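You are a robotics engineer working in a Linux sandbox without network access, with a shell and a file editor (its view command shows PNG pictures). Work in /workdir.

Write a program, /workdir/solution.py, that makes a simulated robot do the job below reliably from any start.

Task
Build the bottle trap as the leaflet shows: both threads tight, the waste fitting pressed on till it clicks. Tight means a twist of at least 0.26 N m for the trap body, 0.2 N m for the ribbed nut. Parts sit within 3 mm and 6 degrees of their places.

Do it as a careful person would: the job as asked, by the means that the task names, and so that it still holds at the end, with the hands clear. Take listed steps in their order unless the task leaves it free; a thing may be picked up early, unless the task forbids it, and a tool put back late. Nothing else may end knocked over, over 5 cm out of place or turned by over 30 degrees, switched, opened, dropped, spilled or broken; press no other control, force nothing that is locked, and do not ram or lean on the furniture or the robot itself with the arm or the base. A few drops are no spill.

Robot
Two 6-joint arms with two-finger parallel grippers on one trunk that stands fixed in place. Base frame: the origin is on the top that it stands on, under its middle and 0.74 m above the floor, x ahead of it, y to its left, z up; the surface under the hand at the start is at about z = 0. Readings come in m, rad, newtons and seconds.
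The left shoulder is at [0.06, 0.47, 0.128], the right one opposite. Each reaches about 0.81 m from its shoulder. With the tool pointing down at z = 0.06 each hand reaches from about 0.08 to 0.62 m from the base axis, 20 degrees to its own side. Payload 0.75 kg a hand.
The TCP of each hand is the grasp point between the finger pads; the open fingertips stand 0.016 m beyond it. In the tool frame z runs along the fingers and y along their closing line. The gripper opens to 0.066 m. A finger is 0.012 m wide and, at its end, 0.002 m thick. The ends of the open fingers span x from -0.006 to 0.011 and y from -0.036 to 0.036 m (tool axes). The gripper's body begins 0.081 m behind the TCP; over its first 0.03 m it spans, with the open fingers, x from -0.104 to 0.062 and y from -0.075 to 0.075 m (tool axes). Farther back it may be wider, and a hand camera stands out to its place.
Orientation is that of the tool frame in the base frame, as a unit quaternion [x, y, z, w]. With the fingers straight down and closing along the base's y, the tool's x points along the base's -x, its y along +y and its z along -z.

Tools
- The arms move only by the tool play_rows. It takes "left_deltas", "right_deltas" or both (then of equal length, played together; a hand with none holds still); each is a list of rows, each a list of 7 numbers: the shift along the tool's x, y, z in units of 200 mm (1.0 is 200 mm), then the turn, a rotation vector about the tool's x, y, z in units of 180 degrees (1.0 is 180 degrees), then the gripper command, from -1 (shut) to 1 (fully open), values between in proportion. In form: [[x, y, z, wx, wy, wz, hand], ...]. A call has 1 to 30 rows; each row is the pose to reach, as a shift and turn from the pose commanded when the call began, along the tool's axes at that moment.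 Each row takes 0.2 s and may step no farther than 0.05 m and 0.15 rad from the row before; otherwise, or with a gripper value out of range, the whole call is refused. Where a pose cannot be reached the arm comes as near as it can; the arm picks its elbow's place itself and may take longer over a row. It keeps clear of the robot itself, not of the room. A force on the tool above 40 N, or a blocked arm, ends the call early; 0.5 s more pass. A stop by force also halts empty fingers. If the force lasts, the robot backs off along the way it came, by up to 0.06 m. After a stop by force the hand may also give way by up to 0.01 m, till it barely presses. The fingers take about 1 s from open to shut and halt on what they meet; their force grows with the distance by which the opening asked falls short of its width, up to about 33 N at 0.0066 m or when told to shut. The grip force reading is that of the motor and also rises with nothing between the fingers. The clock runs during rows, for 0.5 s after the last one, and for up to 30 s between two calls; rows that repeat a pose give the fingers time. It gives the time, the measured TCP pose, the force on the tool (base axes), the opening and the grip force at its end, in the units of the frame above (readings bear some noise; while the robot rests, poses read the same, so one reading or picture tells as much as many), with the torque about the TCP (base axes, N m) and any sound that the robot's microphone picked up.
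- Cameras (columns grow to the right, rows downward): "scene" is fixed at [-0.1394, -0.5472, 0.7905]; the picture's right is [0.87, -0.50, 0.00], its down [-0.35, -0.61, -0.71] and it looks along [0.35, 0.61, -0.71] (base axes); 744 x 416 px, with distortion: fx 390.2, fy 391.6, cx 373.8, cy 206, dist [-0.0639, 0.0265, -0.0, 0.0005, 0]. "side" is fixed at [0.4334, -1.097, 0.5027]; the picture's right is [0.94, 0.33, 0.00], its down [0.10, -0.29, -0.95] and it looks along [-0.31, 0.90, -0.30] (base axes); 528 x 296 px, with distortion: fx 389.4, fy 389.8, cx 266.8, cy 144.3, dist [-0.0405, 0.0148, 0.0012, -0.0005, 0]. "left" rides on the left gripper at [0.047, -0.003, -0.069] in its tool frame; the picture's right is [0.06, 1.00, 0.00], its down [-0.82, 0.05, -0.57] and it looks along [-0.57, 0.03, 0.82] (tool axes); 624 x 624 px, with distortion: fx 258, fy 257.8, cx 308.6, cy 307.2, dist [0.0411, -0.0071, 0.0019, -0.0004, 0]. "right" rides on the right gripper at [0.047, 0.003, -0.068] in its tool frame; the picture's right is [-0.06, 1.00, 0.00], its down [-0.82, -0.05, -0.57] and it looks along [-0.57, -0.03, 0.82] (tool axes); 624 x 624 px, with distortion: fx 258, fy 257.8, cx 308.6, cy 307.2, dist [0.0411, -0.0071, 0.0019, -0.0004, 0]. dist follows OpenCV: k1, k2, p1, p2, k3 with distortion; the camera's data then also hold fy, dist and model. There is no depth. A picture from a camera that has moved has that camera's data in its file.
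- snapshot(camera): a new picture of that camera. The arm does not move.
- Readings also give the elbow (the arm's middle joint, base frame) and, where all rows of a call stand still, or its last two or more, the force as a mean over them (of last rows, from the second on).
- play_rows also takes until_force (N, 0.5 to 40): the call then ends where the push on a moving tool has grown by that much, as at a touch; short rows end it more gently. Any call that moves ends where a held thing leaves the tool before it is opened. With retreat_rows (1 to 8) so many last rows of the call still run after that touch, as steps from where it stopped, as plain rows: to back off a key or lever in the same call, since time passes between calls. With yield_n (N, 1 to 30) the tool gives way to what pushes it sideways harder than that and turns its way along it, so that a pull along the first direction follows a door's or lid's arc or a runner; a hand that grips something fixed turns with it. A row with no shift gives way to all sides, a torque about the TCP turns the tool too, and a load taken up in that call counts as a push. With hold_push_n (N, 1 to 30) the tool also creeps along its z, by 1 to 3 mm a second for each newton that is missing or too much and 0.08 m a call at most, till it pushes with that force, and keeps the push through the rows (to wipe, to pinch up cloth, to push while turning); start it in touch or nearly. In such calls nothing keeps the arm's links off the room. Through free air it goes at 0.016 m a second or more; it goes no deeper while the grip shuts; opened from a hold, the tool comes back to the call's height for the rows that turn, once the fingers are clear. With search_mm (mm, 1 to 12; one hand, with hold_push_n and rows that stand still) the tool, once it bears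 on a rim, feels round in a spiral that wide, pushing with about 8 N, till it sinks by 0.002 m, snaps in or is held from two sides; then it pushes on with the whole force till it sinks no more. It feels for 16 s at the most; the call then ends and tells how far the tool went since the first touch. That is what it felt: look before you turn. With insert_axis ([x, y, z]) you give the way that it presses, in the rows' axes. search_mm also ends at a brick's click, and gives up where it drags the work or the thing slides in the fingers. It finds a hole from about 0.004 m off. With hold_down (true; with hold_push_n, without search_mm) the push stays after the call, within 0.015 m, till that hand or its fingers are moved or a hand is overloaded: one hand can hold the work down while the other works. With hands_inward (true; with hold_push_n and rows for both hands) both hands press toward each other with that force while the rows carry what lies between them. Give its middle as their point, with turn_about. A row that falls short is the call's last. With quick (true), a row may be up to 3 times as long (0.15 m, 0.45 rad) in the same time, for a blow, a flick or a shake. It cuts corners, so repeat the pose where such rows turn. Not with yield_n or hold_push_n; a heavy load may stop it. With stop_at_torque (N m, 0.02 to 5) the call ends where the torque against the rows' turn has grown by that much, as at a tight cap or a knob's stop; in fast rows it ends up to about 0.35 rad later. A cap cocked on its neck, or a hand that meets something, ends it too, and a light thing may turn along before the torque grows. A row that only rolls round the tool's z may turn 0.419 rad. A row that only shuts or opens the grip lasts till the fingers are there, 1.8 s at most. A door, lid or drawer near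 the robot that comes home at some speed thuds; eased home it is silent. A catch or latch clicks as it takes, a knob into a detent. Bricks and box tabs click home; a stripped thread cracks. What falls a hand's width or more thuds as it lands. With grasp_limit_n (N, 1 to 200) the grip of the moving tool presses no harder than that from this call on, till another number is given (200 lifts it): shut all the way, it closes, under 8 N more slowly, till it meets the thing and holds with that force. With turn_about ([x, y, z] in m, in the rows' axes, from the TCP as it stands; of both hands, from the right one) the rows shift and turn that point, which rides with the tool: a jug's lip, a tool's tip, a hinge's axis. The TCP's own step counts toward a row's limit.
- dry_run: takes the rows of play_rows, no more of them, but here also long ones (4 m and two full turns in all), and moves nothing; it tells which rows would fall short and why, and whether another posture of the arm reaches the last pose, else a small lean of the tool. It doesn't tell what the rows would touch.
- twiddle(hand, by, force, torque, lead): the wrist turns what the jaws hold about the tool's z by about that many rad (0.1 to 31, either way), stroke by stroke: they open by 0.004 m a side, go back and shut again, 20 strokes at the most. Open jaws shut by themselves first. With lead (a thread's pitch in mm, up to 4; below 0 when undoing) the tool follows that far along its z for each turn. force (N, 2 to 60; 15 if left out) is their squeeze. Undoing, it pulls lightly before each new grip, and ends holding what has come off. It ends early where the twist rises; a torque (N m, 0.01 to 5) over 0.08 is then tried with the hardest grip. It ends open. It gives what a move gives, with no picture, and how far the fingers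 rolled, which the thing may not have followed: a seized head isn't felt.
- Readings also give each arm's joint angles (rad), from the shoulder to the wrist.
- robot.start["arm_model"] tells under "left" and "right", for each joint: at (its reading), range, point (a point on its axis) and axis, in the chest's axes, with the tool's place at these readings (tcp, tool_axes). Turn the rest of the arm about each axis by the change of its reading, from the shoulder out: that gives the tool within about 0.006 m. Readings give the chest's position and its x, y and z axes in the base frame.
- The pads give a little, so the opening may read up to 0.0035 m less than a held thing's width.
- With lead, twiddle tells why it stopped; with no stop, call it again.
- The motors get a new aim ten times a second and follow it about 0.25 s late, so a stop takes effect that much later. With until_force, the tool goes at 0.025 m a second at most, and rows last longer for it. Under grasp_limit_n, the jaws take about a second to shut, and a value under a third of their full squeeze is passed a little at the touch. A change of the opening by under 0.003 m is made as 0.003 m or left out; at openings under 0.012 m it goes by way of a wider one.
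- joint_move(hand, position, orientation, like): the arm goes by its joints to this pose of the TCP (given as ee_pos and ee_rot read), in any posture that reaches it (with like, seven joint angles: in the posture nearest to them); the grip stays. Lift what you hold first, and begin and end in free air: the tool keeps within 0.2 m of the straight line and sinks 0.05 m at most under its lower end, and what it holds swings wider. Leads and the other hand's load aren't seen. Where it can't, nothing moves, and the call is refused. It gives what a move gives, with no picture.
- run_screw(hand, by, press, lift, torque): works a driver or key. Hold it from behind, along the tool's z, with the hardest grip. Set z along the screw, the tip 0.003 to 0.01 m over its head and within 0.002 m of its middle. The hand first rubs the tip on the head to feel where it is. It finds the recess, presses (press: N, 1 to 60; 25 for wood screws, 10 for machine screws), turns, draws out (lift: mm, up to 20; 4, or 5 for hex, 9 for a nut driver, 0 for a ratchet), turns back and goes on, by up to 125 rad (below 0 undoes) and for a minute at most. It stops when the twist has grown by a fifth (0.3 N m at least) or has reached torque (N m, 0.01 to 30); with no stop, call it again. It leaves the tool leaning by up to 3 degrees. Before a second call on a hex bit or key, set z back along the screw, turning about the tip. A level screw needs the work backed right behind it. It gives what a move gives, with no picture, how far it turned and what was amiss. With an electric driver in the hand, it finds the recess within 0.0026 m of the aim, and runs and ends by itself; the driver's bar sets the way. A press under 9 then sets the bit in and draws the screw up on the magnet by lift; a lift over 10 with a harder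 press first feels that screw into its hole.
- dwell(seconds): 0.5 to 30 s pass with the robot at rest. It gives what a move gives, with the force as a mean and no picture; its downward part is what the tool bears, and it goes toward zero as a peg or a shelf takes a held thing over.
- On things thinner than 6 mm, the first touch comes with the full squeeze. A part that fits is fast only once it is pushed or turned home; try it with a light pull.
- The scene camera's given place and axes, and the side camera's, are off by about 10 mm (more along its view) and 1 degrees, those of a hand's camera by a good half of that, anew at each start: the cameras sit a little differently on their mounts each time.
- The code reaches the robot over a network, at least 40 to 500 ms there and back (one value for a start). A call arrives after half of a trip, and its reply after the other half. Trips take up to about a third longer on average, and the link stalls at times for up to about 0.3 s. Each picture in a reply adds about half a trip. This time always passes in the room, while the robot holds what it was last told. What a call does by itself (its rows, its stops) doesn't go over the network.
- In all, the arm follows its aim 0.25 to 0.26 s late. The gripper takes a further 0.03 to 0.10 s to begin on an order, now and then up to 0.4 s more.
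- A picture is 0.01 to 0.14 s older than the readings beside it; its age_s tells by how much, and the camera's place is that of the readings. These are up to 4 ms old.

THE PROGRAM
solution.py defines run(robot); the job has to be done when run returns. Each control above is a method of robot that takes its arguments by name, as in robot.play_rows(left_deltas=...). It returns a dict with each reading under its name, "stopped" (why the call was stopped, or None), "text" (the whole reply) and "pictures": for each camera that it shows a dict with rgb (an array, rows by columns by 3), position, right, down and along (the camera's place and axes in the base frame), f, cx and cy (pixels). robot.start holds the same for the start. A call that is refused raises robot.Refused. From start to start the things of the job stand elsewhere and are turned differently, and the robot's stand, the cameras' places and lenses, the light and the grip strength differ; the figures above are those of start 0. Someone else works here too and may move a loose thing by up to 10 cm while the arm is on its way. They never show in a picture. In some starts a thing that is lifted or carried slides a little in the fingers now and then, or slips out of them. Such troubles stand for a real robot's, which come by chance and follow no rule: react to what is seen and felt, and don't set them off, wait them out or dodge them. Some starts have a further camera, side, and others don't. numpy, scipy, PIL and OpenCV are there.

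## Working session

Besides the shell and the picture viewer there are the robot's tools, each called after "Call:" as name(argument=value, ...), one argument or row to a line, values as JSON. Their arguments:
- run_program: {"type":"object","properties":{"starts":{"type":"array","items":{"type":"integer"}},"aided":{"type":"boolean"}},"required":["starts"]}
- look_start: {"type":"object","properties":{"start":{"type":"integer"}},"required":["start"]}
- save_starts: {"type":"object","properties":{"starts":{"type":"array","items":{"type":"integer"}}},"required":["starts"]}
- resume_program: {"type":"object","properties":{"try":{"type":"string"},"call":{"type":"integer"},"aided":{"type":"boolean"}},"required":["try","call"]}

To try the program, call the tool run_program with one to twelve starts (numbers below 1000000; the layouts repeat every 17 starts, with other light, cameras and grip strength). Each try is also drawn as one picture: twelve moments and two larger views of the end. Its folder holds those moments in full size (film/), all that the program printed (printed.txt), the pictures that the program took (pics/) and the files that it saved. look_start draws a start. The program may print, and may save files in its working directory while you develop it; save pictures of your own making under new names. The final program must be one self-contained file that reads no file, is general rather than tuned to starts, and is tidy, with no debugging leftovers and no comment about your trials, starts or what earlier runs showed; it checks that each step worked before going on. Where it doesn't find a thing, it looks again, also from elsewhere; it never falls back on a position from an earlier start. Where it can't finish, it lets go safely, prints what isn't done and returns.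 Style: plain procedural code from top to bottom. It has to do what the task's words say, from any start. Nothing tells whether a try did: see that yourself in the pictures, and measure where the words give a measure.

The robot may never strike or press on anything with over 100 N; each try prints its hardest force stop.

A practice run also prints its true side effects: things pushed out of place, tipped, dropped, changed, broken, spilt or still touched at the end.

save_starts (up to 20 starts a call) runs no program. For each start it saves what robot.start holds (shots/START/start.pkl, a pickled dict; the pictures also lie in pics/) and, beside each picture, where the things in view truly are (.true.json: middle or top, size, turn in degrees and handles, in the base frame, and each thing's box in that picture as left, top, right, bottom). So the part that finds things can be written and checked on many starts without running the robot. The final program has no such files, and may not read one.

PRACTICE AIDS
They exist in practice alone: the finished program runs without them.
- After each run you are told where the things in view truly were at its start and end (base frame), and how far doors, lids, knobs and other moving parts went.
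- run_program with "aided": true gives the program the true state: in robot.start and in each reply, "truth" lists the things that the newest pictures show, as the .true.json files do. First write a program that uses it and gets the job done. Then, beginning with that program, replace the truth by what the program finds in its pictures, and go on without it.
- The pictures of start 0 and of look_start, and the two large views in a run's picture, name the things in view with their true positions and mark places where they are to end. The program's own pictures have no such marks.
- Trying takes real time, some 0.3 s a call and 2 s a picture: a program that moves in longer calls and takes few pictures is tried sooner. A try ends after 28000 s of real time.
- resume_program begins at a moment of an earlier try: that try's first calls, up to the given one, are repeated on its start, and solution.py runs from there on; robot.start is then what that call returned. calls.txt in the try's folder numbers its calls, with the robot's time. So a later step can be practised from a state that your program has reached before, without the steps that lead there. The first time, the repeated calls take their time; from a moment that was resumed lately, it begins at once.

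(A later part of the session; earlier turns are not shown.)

```bash
cd /workdir/dev; cat job.py
```

```text
# ---------------------------------------------------------------- taking and carrying

BENCH = np.array([0.165, 0.0, 0.0])
PAD = np.array([0.003, 0.0, 0.008])
WIDE = 0.066

# How a standing part is taken: the TCP's height over its base, and the width that the fingers meet.
GRIPS = {'cup': (0.036, 0.056), 'ring': (0.0165, 0.003), 'body': (0.081, 0.0386), 'tube': (0.095, 0.0322),
         'washer': (0.017, 0.003), 'nut': (0.02, 0.049), 'fitting': (0.044, 0.056), 'strainer': (0.027, 0.013)}
# How a lying part is taken: where along its axis, the width there, and the tool's leans in degrees.
TIPS = {'body': (0.0745, 0.0386, (10, 20, 30)), 'tube': (0.1, 0.0322, (10, 20, 30, 40)), 'fitting': (0.034, 0.0466, (35, 45)),
        'cup': (0.024, 0.056, (45,)), 'nut': (0.015, 0.049, (45,))}


def best_grip(hand, name, goal, options):
    """Of these axes and points of the tool, those with the most room round the hand when the point comes down on the goal."""
    def merit(option):
        R, point = option
        points = carry(frame(goal - R @ point, R), hand_points(WIDE))
        room = min(clearance(points + UP * lift, [name]) for lift in (0, 0.03, 0.06))
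        return min(room, 0.02) - 0.002 * abs(wrap(np.arctan2(-R[1, 0], -R[0, 0]) - bearing(hand, goal)))
    for R, point in sorted(options, key=merit, reverse=True):
        if route(hand, goal - R @ point, R, 0.06):
            print('   axes', name, 'yaw', round(np.degrees(wrap(np.arctan2(-R[1, 0], -R[0, 0]) - bearing(hand, goal)))), 'z', R[:, 2], 'merit', mm(merit((R, point))))  #D
            return R, point
    raise RuntimeError(f'the {hand} hand cannot get at the {name}')


def grasp(hand, name, options, station, width):
    """Bring a point of the tool to this station on the part's axis, shut the fingers and lift the part."""
    def goal():
        return carry(S['things'][name], UP * station)

    R, point = best_grip(hand, name, goal(), options)
    top = carry(S['things'][name], shell(name))[:, 2].max()
    fingers(hand, WIDE)
    travel(hand, np.r_[(goal() - R @ point)[:2], top + 0.04], R)
    view = look(hand)
    sight(name, view)
    neighbours(name, view)  #D
    check_neighbours(name, view)
    line(hand, np.r_[(goal() - R @ point)[:2], max(goal()[2], top + 0.016) + 0.008], R)
    sight(name, look(hand), 0.003)
    fingers(hand, 0.016 if name in HUE else WIDE)
    line(hand, goal() - R @ point, R, 0.004)
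    settle(hand, point, goal())
    T = np.linalg.inv(frame(*pose(hand))) @ S['things'][name]
    T[1, 3] += point[1] - carry(T, UP * station)[1]
    fingers(hand, 0)
    rep(hand, 'shut')  #D
    need(-0.006 < opening(hand) - width < 0.004, f'the fingers did not meet the {name}')
    S['held'][hand] = name, T
    del S['things'][name]
    rise(hand, 0.03)
    need(inspect(hand, look(hand)), f'the {name} is not in the fingers')


def take(hand, name):
    """Take a standing part from above; a rubber ring, which would go oval, by its wall where that overhangs the tray's rib."""
    p = S['things'][name][:3, 3]
    yaws, points = bearing(hand, p) + np.radians(np.arange(-120, 121, 10)), [np.zeros(3)]
    if name in HUE:
        points = [np.array([0.0035, side * 1e-3 * np.mean(SECTIONS[name], 0)[0], 0]) for side in (-1, 1)]
        tray = S['trays'][nearest_hand(p)]
        yaws = [yaw for yaw in yaws if p[2] < (FLOOR + RIB) / 2 or abs(wrap(yaw - np.arctan2(tray[1, 1], tray[0, 1]), np.pi)) < 0.6]
    grasp(hand, name, [(down(yaw), point) for yaw in yaws for point in points], *GRIPS[name])


def tool_for(hand, target, yaw=0.0):
    """The tool's pose that puts the held part's base and axis on those of the target."""
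    T = S['held'][hand][1]
    R = down(bearing(hand, target[:3, 3]) + yaw)
    axis = R @ T[:3, 2]
    R = turn(np.cross(axis, target[:3, 2]) / np.sinc(np.arccos(min(axis @ target[:3, 2], 1)) / np.pi)) @ R
    return target[:3, 3] - R @ T[:3, 3], R


def free_place(hand, wish):
    """A bare spot near the wish, and the hand's yaw, for standing the held part with room all round."""
    name = S['held'][hand][0]
    points, options = burden(hand, WIDE), []
    grid = [BENCH + [x, y, 0] for x in np.arange(-0.1, 0.13, 0.02) for y in np.arange(-0.16, 0.17, 0.02)]
    for spot in [spot for spot in grid if off_trays(spot) > 0.04] + S['bare']:
        room = min(clearance(spot[None] + UP * 0.02) - 0.045, clearance(spot[None] + UP * 0.13) - 0.075)
        for yaw in np.radians(np.arange(-160, 161, 20)) if room > 0 else []:
            gap = min(clearance(carry(frame(*tool_for(hand, frame(spot), yaw)), points)), room, 0.025)
            options.append((gap - 0.03 * np.linalg.norm(spot - wish) - 0.003 * abs(yaw), spot, yaw))
    options = [option for option in sorted(options, key=lambda option: -option[0]) if reachable(hand, *tool_for(hand, frame(option[1]), option[2]))]
    for merit, spot, yaw in options[:40]:
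        if route(hand, *tool_for(hand, frame(spot), yaw), 0.05):
            print('   place', mm(spot), round(np.degrees(yaw)), mm(merit))  #D
            return spot, yaw
    raise RuntimeError(f'there is no room to set the {name} down')


def let_go(hand):
    """Open the fingers, no wider than the place of the part allows."""
    name, _ = S['held'].pop(hand)
    fingers(hand, {'ring': 0.014, 'washer': 0.014, 'strainer': 0.025}.get(name, WIDE))


def set_down(hand, spot, yaw):
    """Stand the held part on a spot and lift the hand off it."""
    travel(hand, *tool_for(hand, frame(spot + UP * 0.015), yaw))
    inspect(hand, look(hand))
    name, T = S['held'][hand]
    line(hand, *tool_for(hand, frame(spot + UP * 0.003), yaw), 0.003)
    sink(hand, placed(hand, T[:3, 3])[0][2] - spot[2] + 0.001)
    T = frame(*pose(hand)) @ T
    S['things'][name] = upright(frame(np.r_[T[:2, 3], spot[2]], T[:3, :3]))
    let_go(hand)
    rise(hand, spot[2] + HEIGHT[name] + 0.03 - pose(hand)[0][2])


def tip_up(name):
    """Take a lying part across its axis, swing it upright and stand it on a free spot."""
    T = S['things'][name]
    need(name in TIPS, f'the {name} has fallen over')
    station, width, leans = TIPS[name]
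    hand, heading = nearest_hand(T[:3, 3]), np.arctan2(T[1, 2], T[0, 2])
    options = [down(heading, -np.radians(lean)) for lean in leans]
    options += [down(heading + np.pi, np.radians(lean)) for lean in leans if lean >= 30]
    grasp(hand, name, [(R, PAD) for R in options], station, width)
    set_down(hand, *free_place(hand, BENCH + [0.06, SIDE[hand] * 0.1, 0]))


def ready(name):
    """See to it that the places of the parts are known, and that this one stands upright."""
    for part in list(S['lost']):
        seek(part)
    for part in ('stack', name) if S['stack'] else (name,):
        if part not in S['things'] and part not in S['stack']:
            lose(part, BENCH)
            raise RuntimeError(f'the {part} is nowhere to be seen')
    if name in S['things'] and S['things'][name][2, 2] < 0.9:
        tip_up(name)


# ---------------------------------------------------------------- holding the stack still

def lookout(hand, p):
    """The pose, drawn in toward the shoulder, from which the hand swings level to face this place."""
    R = down(bearing(hand, p))
    return np.r_[SHOULDER[hand][:2] - 0.15 * R[:2, 0], 0.27], R


def steady(hand, T, height, tilt):
    """Take the stack, which has the pose T, from the side and this high above its base."""
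    def room(R):
        points = carry(frame(carry(T, UP * height), R), hand_points(WIDE))
        return min(clearance(points, ['stack']), clearance(points - 0.06 * R[:, 2], ['stack']), 0.015)

    p = carry(T, UP * height)
    R = max((down(bearing(hand, p) + yaw, np.pi / 2 - tilt) for yaw in (0, 0.15, -0.15, 0.3, -0.3, 0.45, -0.45)), key=room)
    fingers(hand, WIDE)
    travel(hand, *lookout(hand, p))
    S['steady'] = hand
    swing(hand, posture(hand, p - 0.13 * R[:, 2] + UP * 0.05, R))
    line(hand, p - 0.055 * R[:, 2], R, 0.015)
    view = look(hand)
    P, share = locate('stack', [T], view, (0.006, 0.006, 0.003), (0.002, 0.002, 0.002, 0.01, 0.01, 0.1), around('stack', view))
    print('   side', mm(P[:3, 3]), 'moved', mm(P[:3, 3] - T[:3, 3]), 'tilt', np.degrees(P[:2, 2]).round(1), round(share, 2), 'room', mm(room(R)))  #D
    need(share > SURE - 0.1, 'the stack is not where it was')
    p = carry(P, UP * height)
    line(hand, p, R, 0.008)
    for _ in range(5):
        at, J = placed(hand)
        miss = (p - at) @ R[:, 1]
        if abs(miss) < 0.0006:
            break
        nudge(hand, np.eye(6)[3] * miss / (J[:, 3] @ R[:, 1]))
    press(hand, 0)
    print('   side miss', mm((p - placed(hand)[0]) @ R))  #D
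    fingers(hand, 0)
    rep(hand, 'steady')  #D
    need(0.048 < opening(hand) < 0.06, 'the fingers did not meet the stack')


def withdraw():
    """Take the steadying hand off the stack."""
    hand = S['steady']
    if hand:
        fingers(hand, WIDE)
        p, R = pose(hand)
        beyond = np.linalg.norm((p - SHOULDER[hand])[:2]) - 0.35
        if beyond > 0.08:
            line(hand, p - 0.05 * R[:, 2], R, 0.01)
        if beyond > 0.02:
            line(hand, p - beyond * R[:, 2] + UP * 0.05, R)
        swing(hand, posture(hand, *lookout(hand, p)))
        S['steady'] = None
        if 'stack' in S['things']:
            S['things']['stack'] = upright(S['things']['stack'])
        park(hand)


# ---------------------------------------------------------------- putting parts on

# Levels of a part's base on the stack: where it has to be lined up, where it comes to rest, and where it is home.
LEVELS = {'ring': (0.048, 0.047, 0.036), 'body': (0.048, 0.046, 0.04), 'tube': (0.118, 0.049, 0.0482),
          'washer': (0.1732, 0.172, 0.1207), 'nut': (0.154, 0.112, 0.1055), 'fitting': (0.1732, 0.1535, 0.151),
          'strainer': (0.195, 0.1815, 0.181)}
STROKE = 2.85
FREE_RUN = 11.5
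TIGHT = 0.58


def on_stack(level):
    return S['things']['stack'] @ frame(UP * level)


def offer(hand, level, yaw):
    """Look at the held part and at the stack together, and line the part up just above this level."""
    above = HEIGHT['stack'] + 0.014
    p, R = tool_for(hand, on_stack(above), yaw)
    travel(hand, p - R[:, 0] * 0.045, R)
    view = look(hand)
    need(inspect(hand, view), f'the {S["held"][hand][0]} is not in the fingers')
    sight('stack', view)
    line(hand, *tool_for(hand, on_stack(above - 0.002), yaw))
    line(hand, *tool_for(hand, on_stack(level + 0.004), yaw), 0.004)
    settle(hand, S['held'][hand][1][:3, 3], on_stack(level)[:3, 3], 0.003, 0.0004)


def insert(hand):
    """Lower the held part onto the stack until it rests there."""
    name = S['held'][hand][0]
    entry, rest, _ = LEVELS[name]
    yaw = SIDE[hand] * np.pi / 2 * ('body' in S['stack'])

    def over(level):
        return placed(hand, S['held'][hand][1][:3, 3])[0][2] - on_stack(level)[2, 3]

    for _ in range(3):
        offer(hand, entry, yaw)
        tell(name, 'cup', 'tube')  #D
        short = sink(hand, over(max(rest, entry - 0.008)))
        print('   entered', mm(short), mm(over(rest)))  #D
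        if short < 0.003 and over(rest) > 0.002:
            line(hand, *tool_for(hand, on_stack(rest), yaw), 0.004)
            sink(hand, over(rest))
        print('   rests', mm(over(rest))); rep(hand)  #D
        if over(rest) < 0.003:
            return
        line(hand, *tool_for(hand, on_stack(HEIGHT['stack'] + 0.012), yaw), 0.004)
    raise RuntimeError(f'the {name} does not go on')


def bring(name, hand=None):
    """Put a part on the stack, unless it is there already, and keep hold of it; gives the hand."""
    ready(name)
    if 'tube' in S['stack']:
        hand = other(S['holder'])
        if not S['steady']:
            park(hand)
            steady(S['holder'], S['things']['stack'], 0.085, 0.0)
    if name not in S['stack']:
        hand = S['hand'] = hand or nearest_hand(S['things'][name][:3, 3])
        if not S['steady']:
            park(other(hand))
        take(hand, name)
        insert(hand)
        if name == 'body':
            R = pose(hand)[1] @ S['held'][hand][1][:3, :3]
            S['things']['stack'][:3, :3] = turn(UP * np.arctan2(R[1, 0], R[0, 0]))
        join(name, LEVELS[name][1])
    return S['hand']


def hover(hand, yaw=0.0):
    """Lift the hand off the stack and look down on it."""
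    if hand in S['held']:
        let_go(hand)
    p = on_stack(HEIGHT['stack'] + 0.03)[:3, 3]
    if np.linalg.norm((p - pose(hand)[0])[:2]) < 0.04 and p[2] > pose(hand)[0][2] + 0.003:
        rise(hand, p[2] - pose(hand)[0][2])
    fingers(hand, WIDE)
    travel(hand, p, down(bearing(hand, p) + yaw))
    view = look(hand)
    sight('stack', view)
    return view


def touch(hand, level, width, R):
    """Set both fingertips, this far apart, down on the stack at this level; gives what they fell short by."""
    tips, goal = np.array([0.004, 0.0, 0.016]), on_stack(level)[:3, 3]
    line(hand, pose(hand)[0], R)
    fingers(hand, width)
    line(hand, goal + UP * 0.005 - R @ tips, R, 0.004)
    settle(hand, tips, goal, 0.004)
    return sink(hand, 0.004)


def push_down(hand, name, view):
    """Where a rubber ring has caught on its way, push it down, beginning at its high side; tells whether it was seen."""
    entry, _, home = LEVELS[name]
    guesses = [on_stack(level) for level in np.arange(home + 0.008, entry + 0.004, 0.008)]
    guesses += [on_stack(entry - 0.005) @ frame(0, turn([0.3 * np.cos(way), 0.3 * np.sin(way), 0])) for way in np.arange(8) * np.pi / 4]
    P, share = locate(name, guesses, view, (0.002, 0.002, 0.004), (0.002, 0.002, 0.002, 0.1, 0.1, 0), rest_of_stack(name))
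    print('   caught', name, mm(P[:3, 3]), 'tilt', np.degrees(P[:2, 2]).round(1), round(share, 2))  #D
    if share < SURE - 0.1 or not tint(name, P, [view], rest_of_stack(name)):
        return False
    toward = bearing(hand, P[:3, 3])
    R = down(toward + wrap(np.arctan2(P[1, 2], P[0, 2]) + np.pi / 2 - toward, np.pi))
    if touch(hand, entry + HEIGHT[name] - 0.002, 2 * GIRTH[name] - 0.005, R) < 0.003 and sink(hand, 0.006) < 0.003:
        line(hand, on_stack(home + HEIGHT[name] + 0.001)[:3, 3] - R @ [0.004, 0, 0.016], R, 0.004)
    fingers(hand, WIDE)
    return True


def confirm(hand, name, tolerance=0.0025):
    """Check by sight, from several sides if need be, that a part is home; one that isn't on the stack is lost."""
    join(name, LEVELS[name][2])
    seen = False
    for yaw in (0.0, 1.2, -1.2):
        view = hover(hand, yaw)
        P, share = gauge(name, view, 0.008)
        tell(name, 'cup')  #D
        if share > SURE - 0.15 and abs(P[2, 3] - on_stack(LEVELS[name][2])[2, 3]) < tolerance:
            return
        seen = push_down(hand, name, view) if name in HUE else seen or share > SURE - 0.15
    if not seen:
        join(name, None)
        lose(name, on_stack(0)[:3, 3])
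    raise RuntimeError(f'the {name} is not home')


def regrip(hand, name):
    """Take the load off a part on the stack, let go, roll back, and take it again on its axis."""
    press(hand, 0)
    ease(hand)
    fingers(hand, WIDE)
    roll(hand, -STROKE - joints(hand)[5])
    P, share = gauge(name, look(hand), 0.003, 0.008 if name == 'body' else 0.004)
    need(share > SURE - 0.15, f'the {name} is not on its thread')
    if name == 'body':
        S['things']['stack'] = upright(frame(np.r_[P[:2, 3], S['things']['stack'][2, 3]], P[:3, :3]))
    join(name, np.clip(P[2, 3] - S['things']['stack'][2, 3], *LEVELS[name][:0:-1]))
    settle(hand, np.zeros(3), np.r_[P[:2, 3], on_stack(S['stack'][name] + GRIPS[name][0])[2, 3]])
    fingers(hand, 0)
    need(-0.006 < opening(hand) - GRIPS[name][1] < 0.004, f'the fingers did not meet the {name}')


def tighten(hand, turned, new_stroke):
    """Turn the part in the fingers until the twist has risen to TIGHT, or to where the fingers slip."""
    firm = 0.0
    while turned < 2.5 * FREE_RUN:
        if joints(hand)[5] > STROKE - 0.05:
            new_stroke()
        step = min(max(FREE_RUN - turned, 0.1), 1.0, STROKE - joints(hand)[5]) if twist(hand) < 0.2 else 0.04
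        roll(hand, step)
        turned += step
        firm = firm + step if twist(hand) > 0.36 else 0.0
        print(f'{turned:.2f}:{twist(hand):.2f}/{1000 * pose(hand)[0][2]:.1f}', end=' ')  #D
        if twist(hand) > TIGHT or firm > 0.35:
            print()  #D
            return press(hand, 0)
    raise RuntimeError('the thread does not come tight')


# ---------------------------------------------------------------- the leaflet's steps

def place_cup():
    ready('cup')
    p = S['things']['cup'][:3, 3]
    if (np.abs(p - BENCH) > [0.018, 0.03, 0.003]).any() or off_trays(p) < 0.04:
        hand = nearest_hand(p)
        take(hand, 'cup')
        set_down(hand, *free_place(hand, BENCH))
        sight('cup', look(hand))
    S['things']['stack'] = S['things'].pop('cup')
    join('cup', 0.0)


def drop_in(name):
    confirm(bring(name), name)


def screw_on_body():
    """Run the body down against the table's grip on the cup, then lift both and tighten with the other hand on the cup."""
    hand = bring('body')
    if S['held'].pop(hand, None) is None:
        hover(hand)
        line(hand, on_stack(S['stack']['body'] + GRIPS['body'][0])[:3, 3], pose(hand)[1], 0.005)
        regrip(hand, 'body')
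    turned = 0.0
    for _ in range(2):
        press(hand, 17)
        angle, height = STROKE - joints(hand)[5], pose(hand)[0][2]
        rep(hand, 'pressed')  #D
        roll(hand, angle)
        rep(hand, 'rolled'); print('   sunk', mm(height - pose(hand)[0][2]), round(angle, 2)); tell('body', 'cup')  #D
        turned += angle
        S['things']['stack'][:3, :3] = turn(-UP * angle) @ S['things']['stack'][:3, :3]
        regrip(hand, 'body')
    S['held'][hand] = 'stack', np.linalg.inv(frame(*pose(hand))) @ S['things'].pop('stack')
    rise(hand, 0.07)
    press(hand, 0)
    steady(other(hand), frame(*pose(hand)) @ S['held'][hand][1], 0.017, 0.1)

    def new_stroke():
        fingers(other(hand), WIDE)
        roll(hand, -STROKE - joints(hand)[5])
        fingers(other(hand), 0)

    tighten(hand, turned, new_stroke)
    tell('body', 'cup')  #D
    fingers(other(hand), WIDE)
    roll(hand, np.sign(joints(hand)[5]) * STROKE - joints(hand)[5])
    withdraw()
    outlet = S['held'][hand][1][:2, 0]
    S['held'][hand] = 'stack', frame(UP * (LEVELS['body'][2] + GRIPS['body'][0]), down(np.arctan2(outlet[1], outlet[0]) + np.pi))
    join('body', LEVELS['body'][2])
    stand_stack(hand)
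    confirm(hand, 'body', 0.002)


def stand_stack(hand):
    """Set the stack down with its outlet pointing away from the hand that is to steady it."""
    need(inspect(hand, look(hand)), 'the stack is not in the fingers')
    sides = [S['things'][name][1, 3] for name in ('washer', 'nut', 'fitting', 'strainer') if name in S['things']]
    S['holder'] = other(nearest_hand([0, sum(sides)]))
    spot = free_place(hand, BENCH)[0]
    outlet = tool_for(hand, frame(spot))[1] @ S['held'][hand][1][:3, 0]
    set_down(hand, spot, np.clip(wrap(bearing(S['holder'], spot) - np.arctan2(outlet[1], outlet[0])), -STROKE, STROKE))


def screw_on_nut():
    hand = bring('nut')
    turned = 0.0
    if S['held'].pop(hand, None) is None:
        hover(hand)
        line(hand, on_stack(S['stack']['nut'] + GRIPS['nut'][0])[:3, 3], pose(hand)[1], 0.005)
        turned = FREE_RUN

    def new_stroke():
        regrip(hand, 'nut')
        press(hand, 4)

    new_stroke()
    tighten(hand, turned, new_stroke)
    fingers(hand, WIDE)
    confirm(hand, 'nut', 0.002)


def press_on_fitting():
    """Push on the fitting's flange with both fingertips until it clicks."""
    S['snapped'] = False
    hand = bring('fitting')
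    view = hover(hand)
    P, share = gauge('fitting', view, 0.004, 0.002)
    need(share > SURE, 'the fitting is not on the tube')
    touch(hand, P[2, 3] - on_stack(0)[2, 3] + HEIGHT['fitting'] - 0.001, 0.047, pose(hand)[1])
    for force in range(5, 41, 4):
        if not S['snapped']:
            press(hand, force)
            rep(hand, f'push {force}')  #D
    press(hand, 0)
    need(S['snapped'], 'the fitting does not click')
    confirm(hand, 'fitting')


def back_off():
    """Bring both hands, empty, to their parking places, setting down what they carry."""
    if any(name == 'stack' for name, _ in S['held'].values()):
        withdraw()
    for hand in sorted(set(HANDS) - {S['steady']}, key=lambda hand: abs(pose(hand)[0][1])):
        name = S['held'].get(hand, [None])[0]
        if name in S['stack']:
            let_go(hand)
        elif not name and S['grip'][hand] == -1:
            fingers(hand, WIDE)
        near = 'stack' in S['things'] and np.linalg.norm(pose(hand)[0][:2] - S['things']['stack'][:2, 3]) < 0.06
        lift = (HEIGHT['stack'] + 0.012 if near else 0.04) - carry(frame(*pose(hand)), burden(hand, WIDE))[:, 2].min()
        if lift > 0:
            rise(hand, lift)
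        p, R = pose(hand)
        if gaps(carry(frame(p, R), burden(hand, WIDE)))[0] < 0:
            line(hand, p + 0.04 * np.r_[p[:2], 0] / np.linalg.norm(p[:2]), R)
        if hand in S['held']:
            if inspect(hand, look(hand)) or opening(hand) > 0.005:
                set_down(hand, *free_place(hand, BENCH + [0, SIDE[hand] * 0.2 * (name != 'stack'), 0]))
            else:
                lose(S['held'].pop(hand)[0], pose(hand)[0])
                fingers(hand, WIDE)
        park(hand)
    withdraw()


def wake(robot):
    S.update(robot=robot, now=robot.start, aim={}, adrift=set(HANDS), grip=dict.fromkeys(HANDS, 1.0), snapped=False, seeks=0,
             cal={hand: np.zeros(15) for hand in HANDS}, things={}, lost={}, held={}, stack={}, steady=None)
    learn_mounts(robot.start)


STEPS = [('finding the parts', survey), ('the cup', place_cup), ('the sealing ring', lambda: drop_in('ring')),
         ('the trap body', screw_on_body), ('the dip tube', lambda: drop_in('tube')), ('the washer', lambda: drop_in('washer')),
         ('the ribbed nut', screw_on_nut), ('the waste fitting', press_on_fitting), ('the strainer', lambda: drop_in('strainer'))]


def attempt(action):
    """Do something; tells whether it went well."""
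    try:
        action()
    except (RuntimeError, S['robot'].Refused) as trouble:
        print('Trouble:', trouble)
        TROUBLE(trouble)  #D
        return False
    return True


def complete(step):
    """Do a step, backing off and beginning it again where it goes wrong; tells whether it got done."""
    for _ in range(TRIES):
        if attempt(step):
            return True
        if not any(attempt(back_off) for _ in range(3)):
            break
    return False


def run(robot):
    wake(robot)
    for index, (_, step) in enumerate(STEPS):
        if index < S.get('first', 0): continue  #D
        if not complete(step):
            print('Not done:', ', '.join(words for words, _ in STEPS[index:]))
            return
        checkpoint(str(index))  #D
    complete(back_off)
    print('The bottle trap is built.')
```

```bash
cd /workdir/dev; cat eye.py cal.py parts.py
```

```text
# ---------------------------------------------------------------- the hand cameras

def frame(p, R=np.eye(3)):
    T = np.eye(4)
    T[:3, :3], T[:3, 3] = R, p
    return T


def carry(T, points):
    return points @ T[:3, :3].T + T[:3, 3]


def shifted(T, x):
    """The pose T moved by x[:3] and turned by x[3:] about its own place."""
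    return frame(T[:3, 3] + x[:3], turn(x[3:]) @ T[:3, :3])


def aslant(angle, heading):
    """Axes whose z leans by this angle toward this heading."""
    return turn(UP * heading) @ turn([0, angle, 0])


def axes_along(axis):
    return aslant(np.arccos(np.clip(axis[2], -1, 1)), np.arctan2(axis[1], axis[0]))


def upright(T):
    return frame(T[:3, 3], aslant(0, np.arctan2(T[1, 0], T[0, 0])))


def lattice(*steps):
    return np.stack(np.meshgrid(*steps, indexing='ij'), -1)


def learn_mounts(start):
    S['mount'] = {}
    for hand in HANDS:
        picture = start['pictures'][hand]
        axes = np.array([picture['right'], picture['down'], picture['along']]).T
        given = frame(picture['position'], Rotation.from_matrix(axes).as_matrix())
        S['mount'][hand] = np.linalg.inv(frame(*chain(hand, joints(hand))[:2])) @ given


def mount(hand):
    """The camera in the tool's frame."""
    T, cal = S['mount'][hand], S['cal'][hand]
    return frame(T[:3, 3] + cal[6:9], turn(cal[9:12]) @ T[:3, :3])


def tool(view):
    return frame(*truly(view['hand'], view['q'])[:2])


def camera(view):
    return tool(view) @ mount(view['hand'])


def make_view(hand, picture, q, width):
    lens = (picture['f'], picture.get('fy', picture['f']), picture['cx'], picture['cy'], picture.get('dist', np.zeros(5)))
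    return {'hand': hand, 'q': q, 'width': width, 'lens': lens, 'rgb': picture['rgb']}


def look(hand):
    call('dwell', seconds=1.0)
    picture = call('snapshot', camera=hand)['pictures'][hand]
    return make_view(hand, picture, joints(hand), opening(hand))


def project(view, points):
    """Pixels of points given in the camera's frame."""
    fx, fy, cx, cy, (k1, k2, p1, p2, _) = view['lens']
    depth = np.maximum(points[..., 2], 1e-3)
    x, y = points[..., 0] / depth, points[..., 1] / depth
    r2 = np.minimum(x * x + y * y, 4.0)
    k = 1 + k1 * r2 + k2 * r2 * r2
    return np.stack([fx * (x * k + 2 * p1 * x * y + p2 * (r2 + 2 * x * x)) + cx,
                     fy * (y * k + p1 * (r2 + 2 * y * y) + 2 * p2 * x * y) + cy], -1)


def sample(image, pixels):
    pixels = np.clip(pixels, -10, 2000).astype(np.float32)
    return cv2.remap(image, pixels[..., 0], pixels[..., 1], cv2.INTER_LINEAR)


def normals(view, points, tangents):
    """Pixels of edge points, and the edges' normals in the picture."""
    pixels = project(view, points)
    along = project(view, points + 1e-4 * tangents) - pixels
    along /= np.linalg.norm(along, axis=-1, keepdims=True) + 1e-12
    return pixels, np.stack([-along[..., 1], along[..., 0]], -1)


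def seek_edges(view, pixels, across, reach, polarity):
    """How far along its normal each point's edge lies, and how distinct it is (0 to 1)."""
    if 'smooth' not in view:
        view['smooth'] = cv2.GaussianBlur(view['rgb'].astype(np.float32), (0, 0), 0.6)
    step = 0.5 if reach < 8 else 1.0
    offsets = np.arange(-reach - 2 * step, reach + 2.1 * step, step)
    grid = pixels[:, None] + offsets[:, None] * across[:, None]
    along = (across[:, ::-1] * [1, -1])[:, None]
    profile = sum(sample(view['smooth'], grid + k * along) for k in (-1.2, 0, 1.2)) / 3
    slope = (profile[:, 2:] - profile[:, :-2]) / (2 * step)
    slope = polarity * slope.mean(-1) if polarity else np.sqrt((slope ** 2).mean(-1))
    before, middle, after = slope[:, :-2], slope[:, 1:-1], slope[:, 2:]
    contrast = middle / (profile[:, 2:-2].mean(-1) + 40)
    merit = np.sqrt(np.maximum(contrast, 0)) * (middle >= before) * (middle > after) / (1 + (offsets[2:-2] / reach) ** 2)
    best = np.arange(len(pixels)), merit.argmax(1)
    bend = np.maximum(2 * middle[best] - before[best] - after[best], 1e-6)
    shift = offsets[2:-2][best[1]] + step * np.clip(0.5 * (after[best] - before[best]) / bend, -0.5, 0.5)
    clear = (merit[best] > 0) * contrast[best] ** 2
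    return shift, clear / (clear + (0.08 if polarity else 0.03) ** 2)


def fit(x, spread, staged, outlines, reaches, centre=None):
    """Adjust x until the outlines lie on the edges in the pictures.

    staged(x) gives, for each sighting, the thing's pose in the camera's frame; outlines(poses) gives its view, edge
    points, their tangents and their polarity. Returns x and, for each sighting, the share of its outline that was found.
    """
    centre = x.copy() if centre is None else centre
    free = np.eye(len(x))[np.array(spread) > 0]
    spread = free @ spread
    for reach in reaches:
        poses = staged(x)
        found = []
        for T, (view, points, tangents, polarity) in zip(poses, outlines(poses)):
            if len(points) < 6:
                found.append(None)
                continue
            pixels, across = normals(view, carry(T, points), tangents @ T[:3, :3].T)
            shift, clear = seek_edges(view, pixels, across, reach, polarity)
            found.append((view, points, across, (pixels * across).sum(1) + shift, clear))
        nudged = [staged(x + 1e-5 * unit) for unit in free]
        rates = [np.array([(moved[k] - T)[:3] for moved in nudged]) / 1e-5 for k, T in enumerate(poses)]
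        for scale in np.geomspace(reach / 2, max(0.6, reach / 8), 4):
            H, g, shares = np.diag(spread ** -2.0), free @ (centre - x) / spread ** 2, []
            for T, rate, match in zip(staged(x), rates, found):
                if match is None:
                    shares.append(0.0)
                    continue
                view, points, across, goal, clear = match
                seen = carry(T, points)
                miss = goal - (project(view, seen) * across).sum(1)
                pull = np.c_[across, -(across * seen[:, :2]).sum(1) / seen[:, 2]] * view['lens'][0] / seen[:, 2:]
                J = (pull[:, :, None] * np.c_[points, np.ones(len(points))][:, None]).reshape(-1, 12) @ rate.reshape(-1, 12).T
                weight = clear / (1 + (miss / scale) ** 2) ** 2
                trust = weight / (scale ** 2 * (2 + len(points) / 60))
                H, g = H + J.T @ (J * trust[:, None]), g + J.T @ (miss * trust)
                shares.append(float(np.mean(clear / (1 + (miss / 1.2) ** 4))))
            x = x + np.linalg.solve(H, g) @ free
    return x, shares


# ---------------------------------------------------------------- fingers and trays, which calibrate the arms

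FINGER = 1e-3 * np.array([[-19.0, 6.4, -70.9], [-22.0, 7.9, -60.2], [-26.28, 6.93, -53.45], [-1.17, -0.1, 14.55],
                          [8.48, 0.36, 16.49], [18.41, 24.43, -35.57], [29.3, 22.2, -49.9], [26.8, 26.0, -59.2], [19.8, 34.0, -71.9]])
TRAY = np.array([0.1, 0.135, 0.013, 0.002, 0.0015])
CAL_SPREAD = np.r_[np.radians([0.8, 0.6, 0.6, 2.5, 2.5, 2.5]), [0.006] * 3, np.radians([0.6] * 3), 0.004, 0.002, 0.002]


def finger_points(view, side):
    return (FINGER + [0, view['width'] / 2, 0]) * [1, side, 1]


def unhidden(view, pixels):
    """Which pixels lie in the picture and clear of the fingers."""
    if 'free' not in view:
        height, width = view['rgb'].shape[:2]
        free = np.zeros((height, width), np.uint8)
        free[4:-4, 4:-4] = 1
        for side in (-1, 1):
            corners = project(view, carry(np.linalg.inv(mount(view['hand'])), finger_points(view, side)))
            cv2.fillPoly(free, [np.int32(corners)], 0)
            cv2.polylines(free, [np.int32(corners)], True, 0, 11)
        view['free'] = free
    return sample(view['free'], pixels.reshape(-1, 1, 2)).reshape(pixels.shape[:-1]) > 0 if pixels.size else np.zeros(0, bool)


def finger_outline(view):
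    points, tangents = [], []
    for side in (-1, 1):
        corners = finger_points(view, side)
        for a, b, count in ((2, 3, 30), (3, 4, 4), (4, 5, 30)):
            points.append(np.linspace(corners[a], corners[b], count + 2)[1:-1])
            tangents.append(np.tile(side * (corners[a] - corners[b]) / np.linalg.norm(corners[a] - corners[b]), (count, 1)))
    return view, np.vstack(points), np.vstack(tangents), 1


def tray_outline(view, T):
    eye = np.linalg.inv(T)[:3, 3]
    points, tangents = [], []
    for out, half, length in (((1, 0, 0), *TRAY[:2]), ((0, 1, 0), *TRAY[1::-1]), ((-1, 0, 0), *TRAY[:2]), ((0, -1, 0), *TRAY[1::-1])):
        out = np.array(out, float)
        beyond = eye @ out - half
        radius = TRAY[4] if beyond > 0 else TRAY[3]
        level = radius if beyond > 0 else TRAY[2] - radius
        slant = np.arctan2(-beyond, eye[2] - level)
        middle = out * (half - radius + radius * np.cos(slant)) + UP * (level + radius * np.sin(slant))
        steps = np.arange(0.02 - length, length - 0.019, 0.005)
        points.append(middle + steps[:, None] * np.cross(UP, out))
        tangents.append(np.tile(np.cross(UP, out), (len(steps), 1)))
    points, tangents = np.vstack(points), np.vstack(tangents)
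    seen = carry(T, points)
    keep = (seen[:, 2] > 0.03) & unhidden(view, project(view, seen))
    return view, points[keep], tangents[keep], 1


def overhead(view, image, height, corner, shape, step):
    """The picture as it falls on a level plane, in rows along x, and where it is valid."""
    x, y = np.meshgrid(corner[0] + step * np.arange(shape[0]), corner[1] + step * np.arange(shape[1]), indexing='ij')
    seen = carry(np.linalg.inv(camera(view)), np.stack([x, y, np.full(x.shape, height)], -1))
    pixels = project(view, seen)
    unhidden(view, pixels[:1, :1])
    return sample(image, pixels), (seen[..., 2] > 0.03) & (sample(view['free'], pixels) > 0)


def find_tray(view):
    """How well the dark tray on this hand's side stands out from the light table (0 to 1), and its rough place."""
    shoulder = SHOULDER[view['hand']]
    step, corner = 0.005, np.array([-0.2, shoulder[1] / 2 - 0.35])
    flat, valid = overhead(view, view['rgb'].mean(-1).astype(np.float32), 0.008, corner, (160, 140), step)
    light = np.float32(valid * np.clip((flat / np.percentile(flat[valid], 85) - 0.58) / 0.12, -1, 1))
    x, y = np.meshgrid(corner[0] + step * np.arange(160), corner[1] + step * np.arange(140), indexing='ij')
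    possible = (np.hypot(x - shoulder[0], y - shoulder[1]) > 0.16) & (np.hypot(x, y) > 0.13) & (y * shoulder[1] > 0)
    x, y = np.meshgrid(*[step * np.arange(-42, 43)] * 2, indexing='ij')
    best = (-1, None)
    for yaw in np.radians(np.arange(0, 180, 3)):
        outside = np.maximum(np.abs(x * np.cos(yaw) + y * np.sin(yaw)) - TRAY[0], np.abs(y * np.cos(yaw) - x * np.sin(yaw)) - TRAY[1])
        pattern = np.where(outside > 0, 1.0 * (outside < 0.025), -0.3 - 0.7 * (outside > -0.025))
        match = possible * cv2.filter2D(light, -1, np.float32(pattern / np.abs(pattern).sum()), borderType=cv2.BORDER_CONSTANT)
        cell = np.unravel_index(match.argmax(), match.shape)
        if match[cell] > best[0]:
            best = (match[cell], frame([*(corner + step * np.array(cell)), 0], turn([0, 0, yaw])))
    return best


# ---------------------------------------------------------------- the parts

# Sections through the parts' walls: (radius, height) in mm, outward along the base and up the outside.
SECTIONS = {
    'cup': [(0, 0), (25.8, 0), (28.2, 3.7), (28, 35.8), (24, 35.8), (23.8, 47.8), (21, 46.9), (21, 5.4), (0, 5.4)],
    'ring': [(24.9, 0), (28.3, 0), (28.5, 4), (24.7, 4)],
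    'body': [(24.6, 0), (28.6, 0), (28.6, 16.5), (28.1, 17), (28.1, 58), (26.6, 62), (19.3, 63.5), (19.3, 78), (16.4, 78),
             (16.4, 58), (24.6, 58)],
    'outlet': [(13, 22), (16, 22), (16, 55.5), (13, 55.5)],
    'tube': [(13.1, 0), (16.1, 0), (16.1, 69.8), (19, 69.8), (19, 72.5), (16.1, 72.5), (16.1, 125), (13.1, 124.4)],
    'washer': [(16.9, 0), (19.3, 0), (19.5, 6), (16.5, 6)],
    'nut': [(20.2, 0), (24.5, 0), (24.6, 26), (16.5, 26), (17, 22.4), (20.2, 22.4)],
    'fitting': [(16.6, 0), (20.1, 0), (20.1, 20), (23.2, 29), (23.4, 42), (29, 43), (29.1, 44.3), (22.6, 46), (20.4, 42),
                (20.4, 30), (13, 30), (13, 22), (16.4, 22)],
    'strainer': [(0, 0), (19.5, 0), (19.5, 8), (18.2, 10), (6.5, 10), (6.5, 33), (5.8, 34), (0, 34)],
}
MARKS = {'tube': [(16.1, 100.5), (16.1, 103)]}
OUTLET = frame([0, 0, 0.036], turn([0, np.pi / 2, 0]))
PIECES = {name: [(name, np.eye(4))] for name in SECTIONS}
PIECES['body'].append(('outlet', OUTLET))
GRAIN = 0.00025


def solid(name):
    """The section as a raster, a little shrunk, for telling what it hides."""
    rasters = S.setdefault('solid', {})
    if name not in rasters:
        raster = np.zeros((520, 130), np.uint8)
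        cv2.fillPoly(raster, [np.int32(np.round(1e-3 * np.array(SECTIONS[name]) / GRAIN + [0, 2]))], 1)
        rasters[name] = cv2.erode(raster, np.ones((3, 3), np.uint8))
    return rasters[name]


def blocked(name, points, eye):
    """Which of these points the piece hides from the eye, all in the piece's frame."""
    height = 1e-3 * max(z for _, z in SECTIONS[name])
    ray = eye - points
    length = np.linalg.norm(ray, axis=1, keepdims=True)
    ray = ray / length
    middle = UP * height / 2
    bound = np.hypot(height / 2, 0.03)
    nearest = ((middle - points) * ray).sum(1)
    near = np.flatnonzero((np.linalg.norm(points + nearest[:, None] * ray - middle, axis=1) < bound) & (nearest > -bound))
    hidden = np.zeros(len(points), bool)
    if len(near):
        steps = np.maximum(nearest[near] - bound, 0.0008)[:, None] + np.arange(0, 2 * bound, 0.0012)
        path = points[near, None] + np.minimum(steps, length[near])[..., None] * ray[near, None]
        cells = np.stack([np.hypot(path[..., 0], path[..., 1]), path[..., 2]], -1) / GRAIN + [0, 2]
        hidden[near] = sample(solid(name), cells).any(1)
    return hidden


def contours(name, eye, gap):
    """Points and tangents of a piece's rims and flanks as seen from the eye, about gap apart."""
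    section = 1e-3 * np.array(SECTIONS[name], float)
    walls = np.roll(section, -1, 0) - section
    outward = walls[:, ::-1] * [1, -1] / np.linalg.norm(walls, axis=1, keepdims=True)
    distance, toward = np.hypot(eye[0], eye[1]), np.arctan2(eye[1], eye[0])
    rims = [(corner, outward[k - 1], outward[k]) for k, corner in enumerate(section) if corner[0] > 0]
    rims += [(1e-3 * np.array(mark), np.array([1.0, 0.0]), np.array([1.0, 0.0])) for mark in MARKS.get(name, [])]
    points, tangents = [], []
    for (r, z), before, after in rims:
        angles = np.linspace(0, 2 * np.pi, max(16, int(2 * np.pi * r / gap)), endpoint=False)
        facing = [nr * (distance * np.cos(angles - toward) - r) + nz * (eye[2] - z) > 0 for nr, nz in (before, after)]
        convex = before[0] * after[1] - before[1] * after[0] > 0
        sharp = before @ after < 0.6 or before @ after == 1
        angles = angles[(facing[0] & facing[1] & sharp) | ((facing[0] ^ facing[1]) & convex)]
        points.append(np.c_[r * np.cos(angles), r * np.sin(angles), np.full(len(angles), z)])
        tangents.append(np.c_[-np.sin(angles), np.cos(angles), np.zeros(len(angles))])
    for start, wall, (nr, nz) in zip(section, walls, outward):
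        count = int(np.linalg.norm(wall) / gap)
        grazing = (nr * start[0] - nz * (eye[2] - start[1])) / (nr * distance) if nr > 0.3 else 1
        if count and abs(grazing) < 1:
            r, z = (start + (np.arange(count)[:, None] + 0.5) / count * wall).T
            for angle in toward + np.array([-1, 1]) * np.arccos(grazing):
                points.append(np.c_[r * np.cos(angle), r * np.sin(angle), z])
                tangents.append(np.tile([-nz * np.cos(angle), -nz * np.sin(angle), nr], (count, 1)))
    return np.vstack(points), np.vstack(tangents)


def in_sight(view, points, parts):
    """Which points of the camera's frame are hidden neither by the fingers nor by these parts, given as (name, pose)."""
    keep = (points[:, 2] > 0.02) & unhidden(view, project(view, points))
    for part, where in parts:
        for piece, inner in PIECES[part]:
            back = np.linalg.inv(where @ inner)
            keep[keep] = ~blocked(piece, carry(back, points[keep]), back[:3, 3])
    return keep


def part_outline(view, name, T, others=(), spacing=3.0):
    """The visible edges of a part whose pose in the camera's frame is T, among other parts that may hide it."""
    eye = np.linalg.inv(T)[:3, 3]
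    gap = max(0.0012, spacing * np.linalg.norm(eye) / view['lens'][0])
    points, tangents = [], []
    for piece, inner in PIECES[name]:
        p, t = contours(piece, carry(np.linalg.inv(inner), eye), gap)
        points.append(carry(inner, p))
        tangents.append(t @ inner[:3, :3].T)
    points, tangents = np.vstack(points), np.vstack(tangents)
    keep = in_sight(view, carry(T, points), [(name, T), *others])
    return view, points[keep], tangents[keep], 0
```

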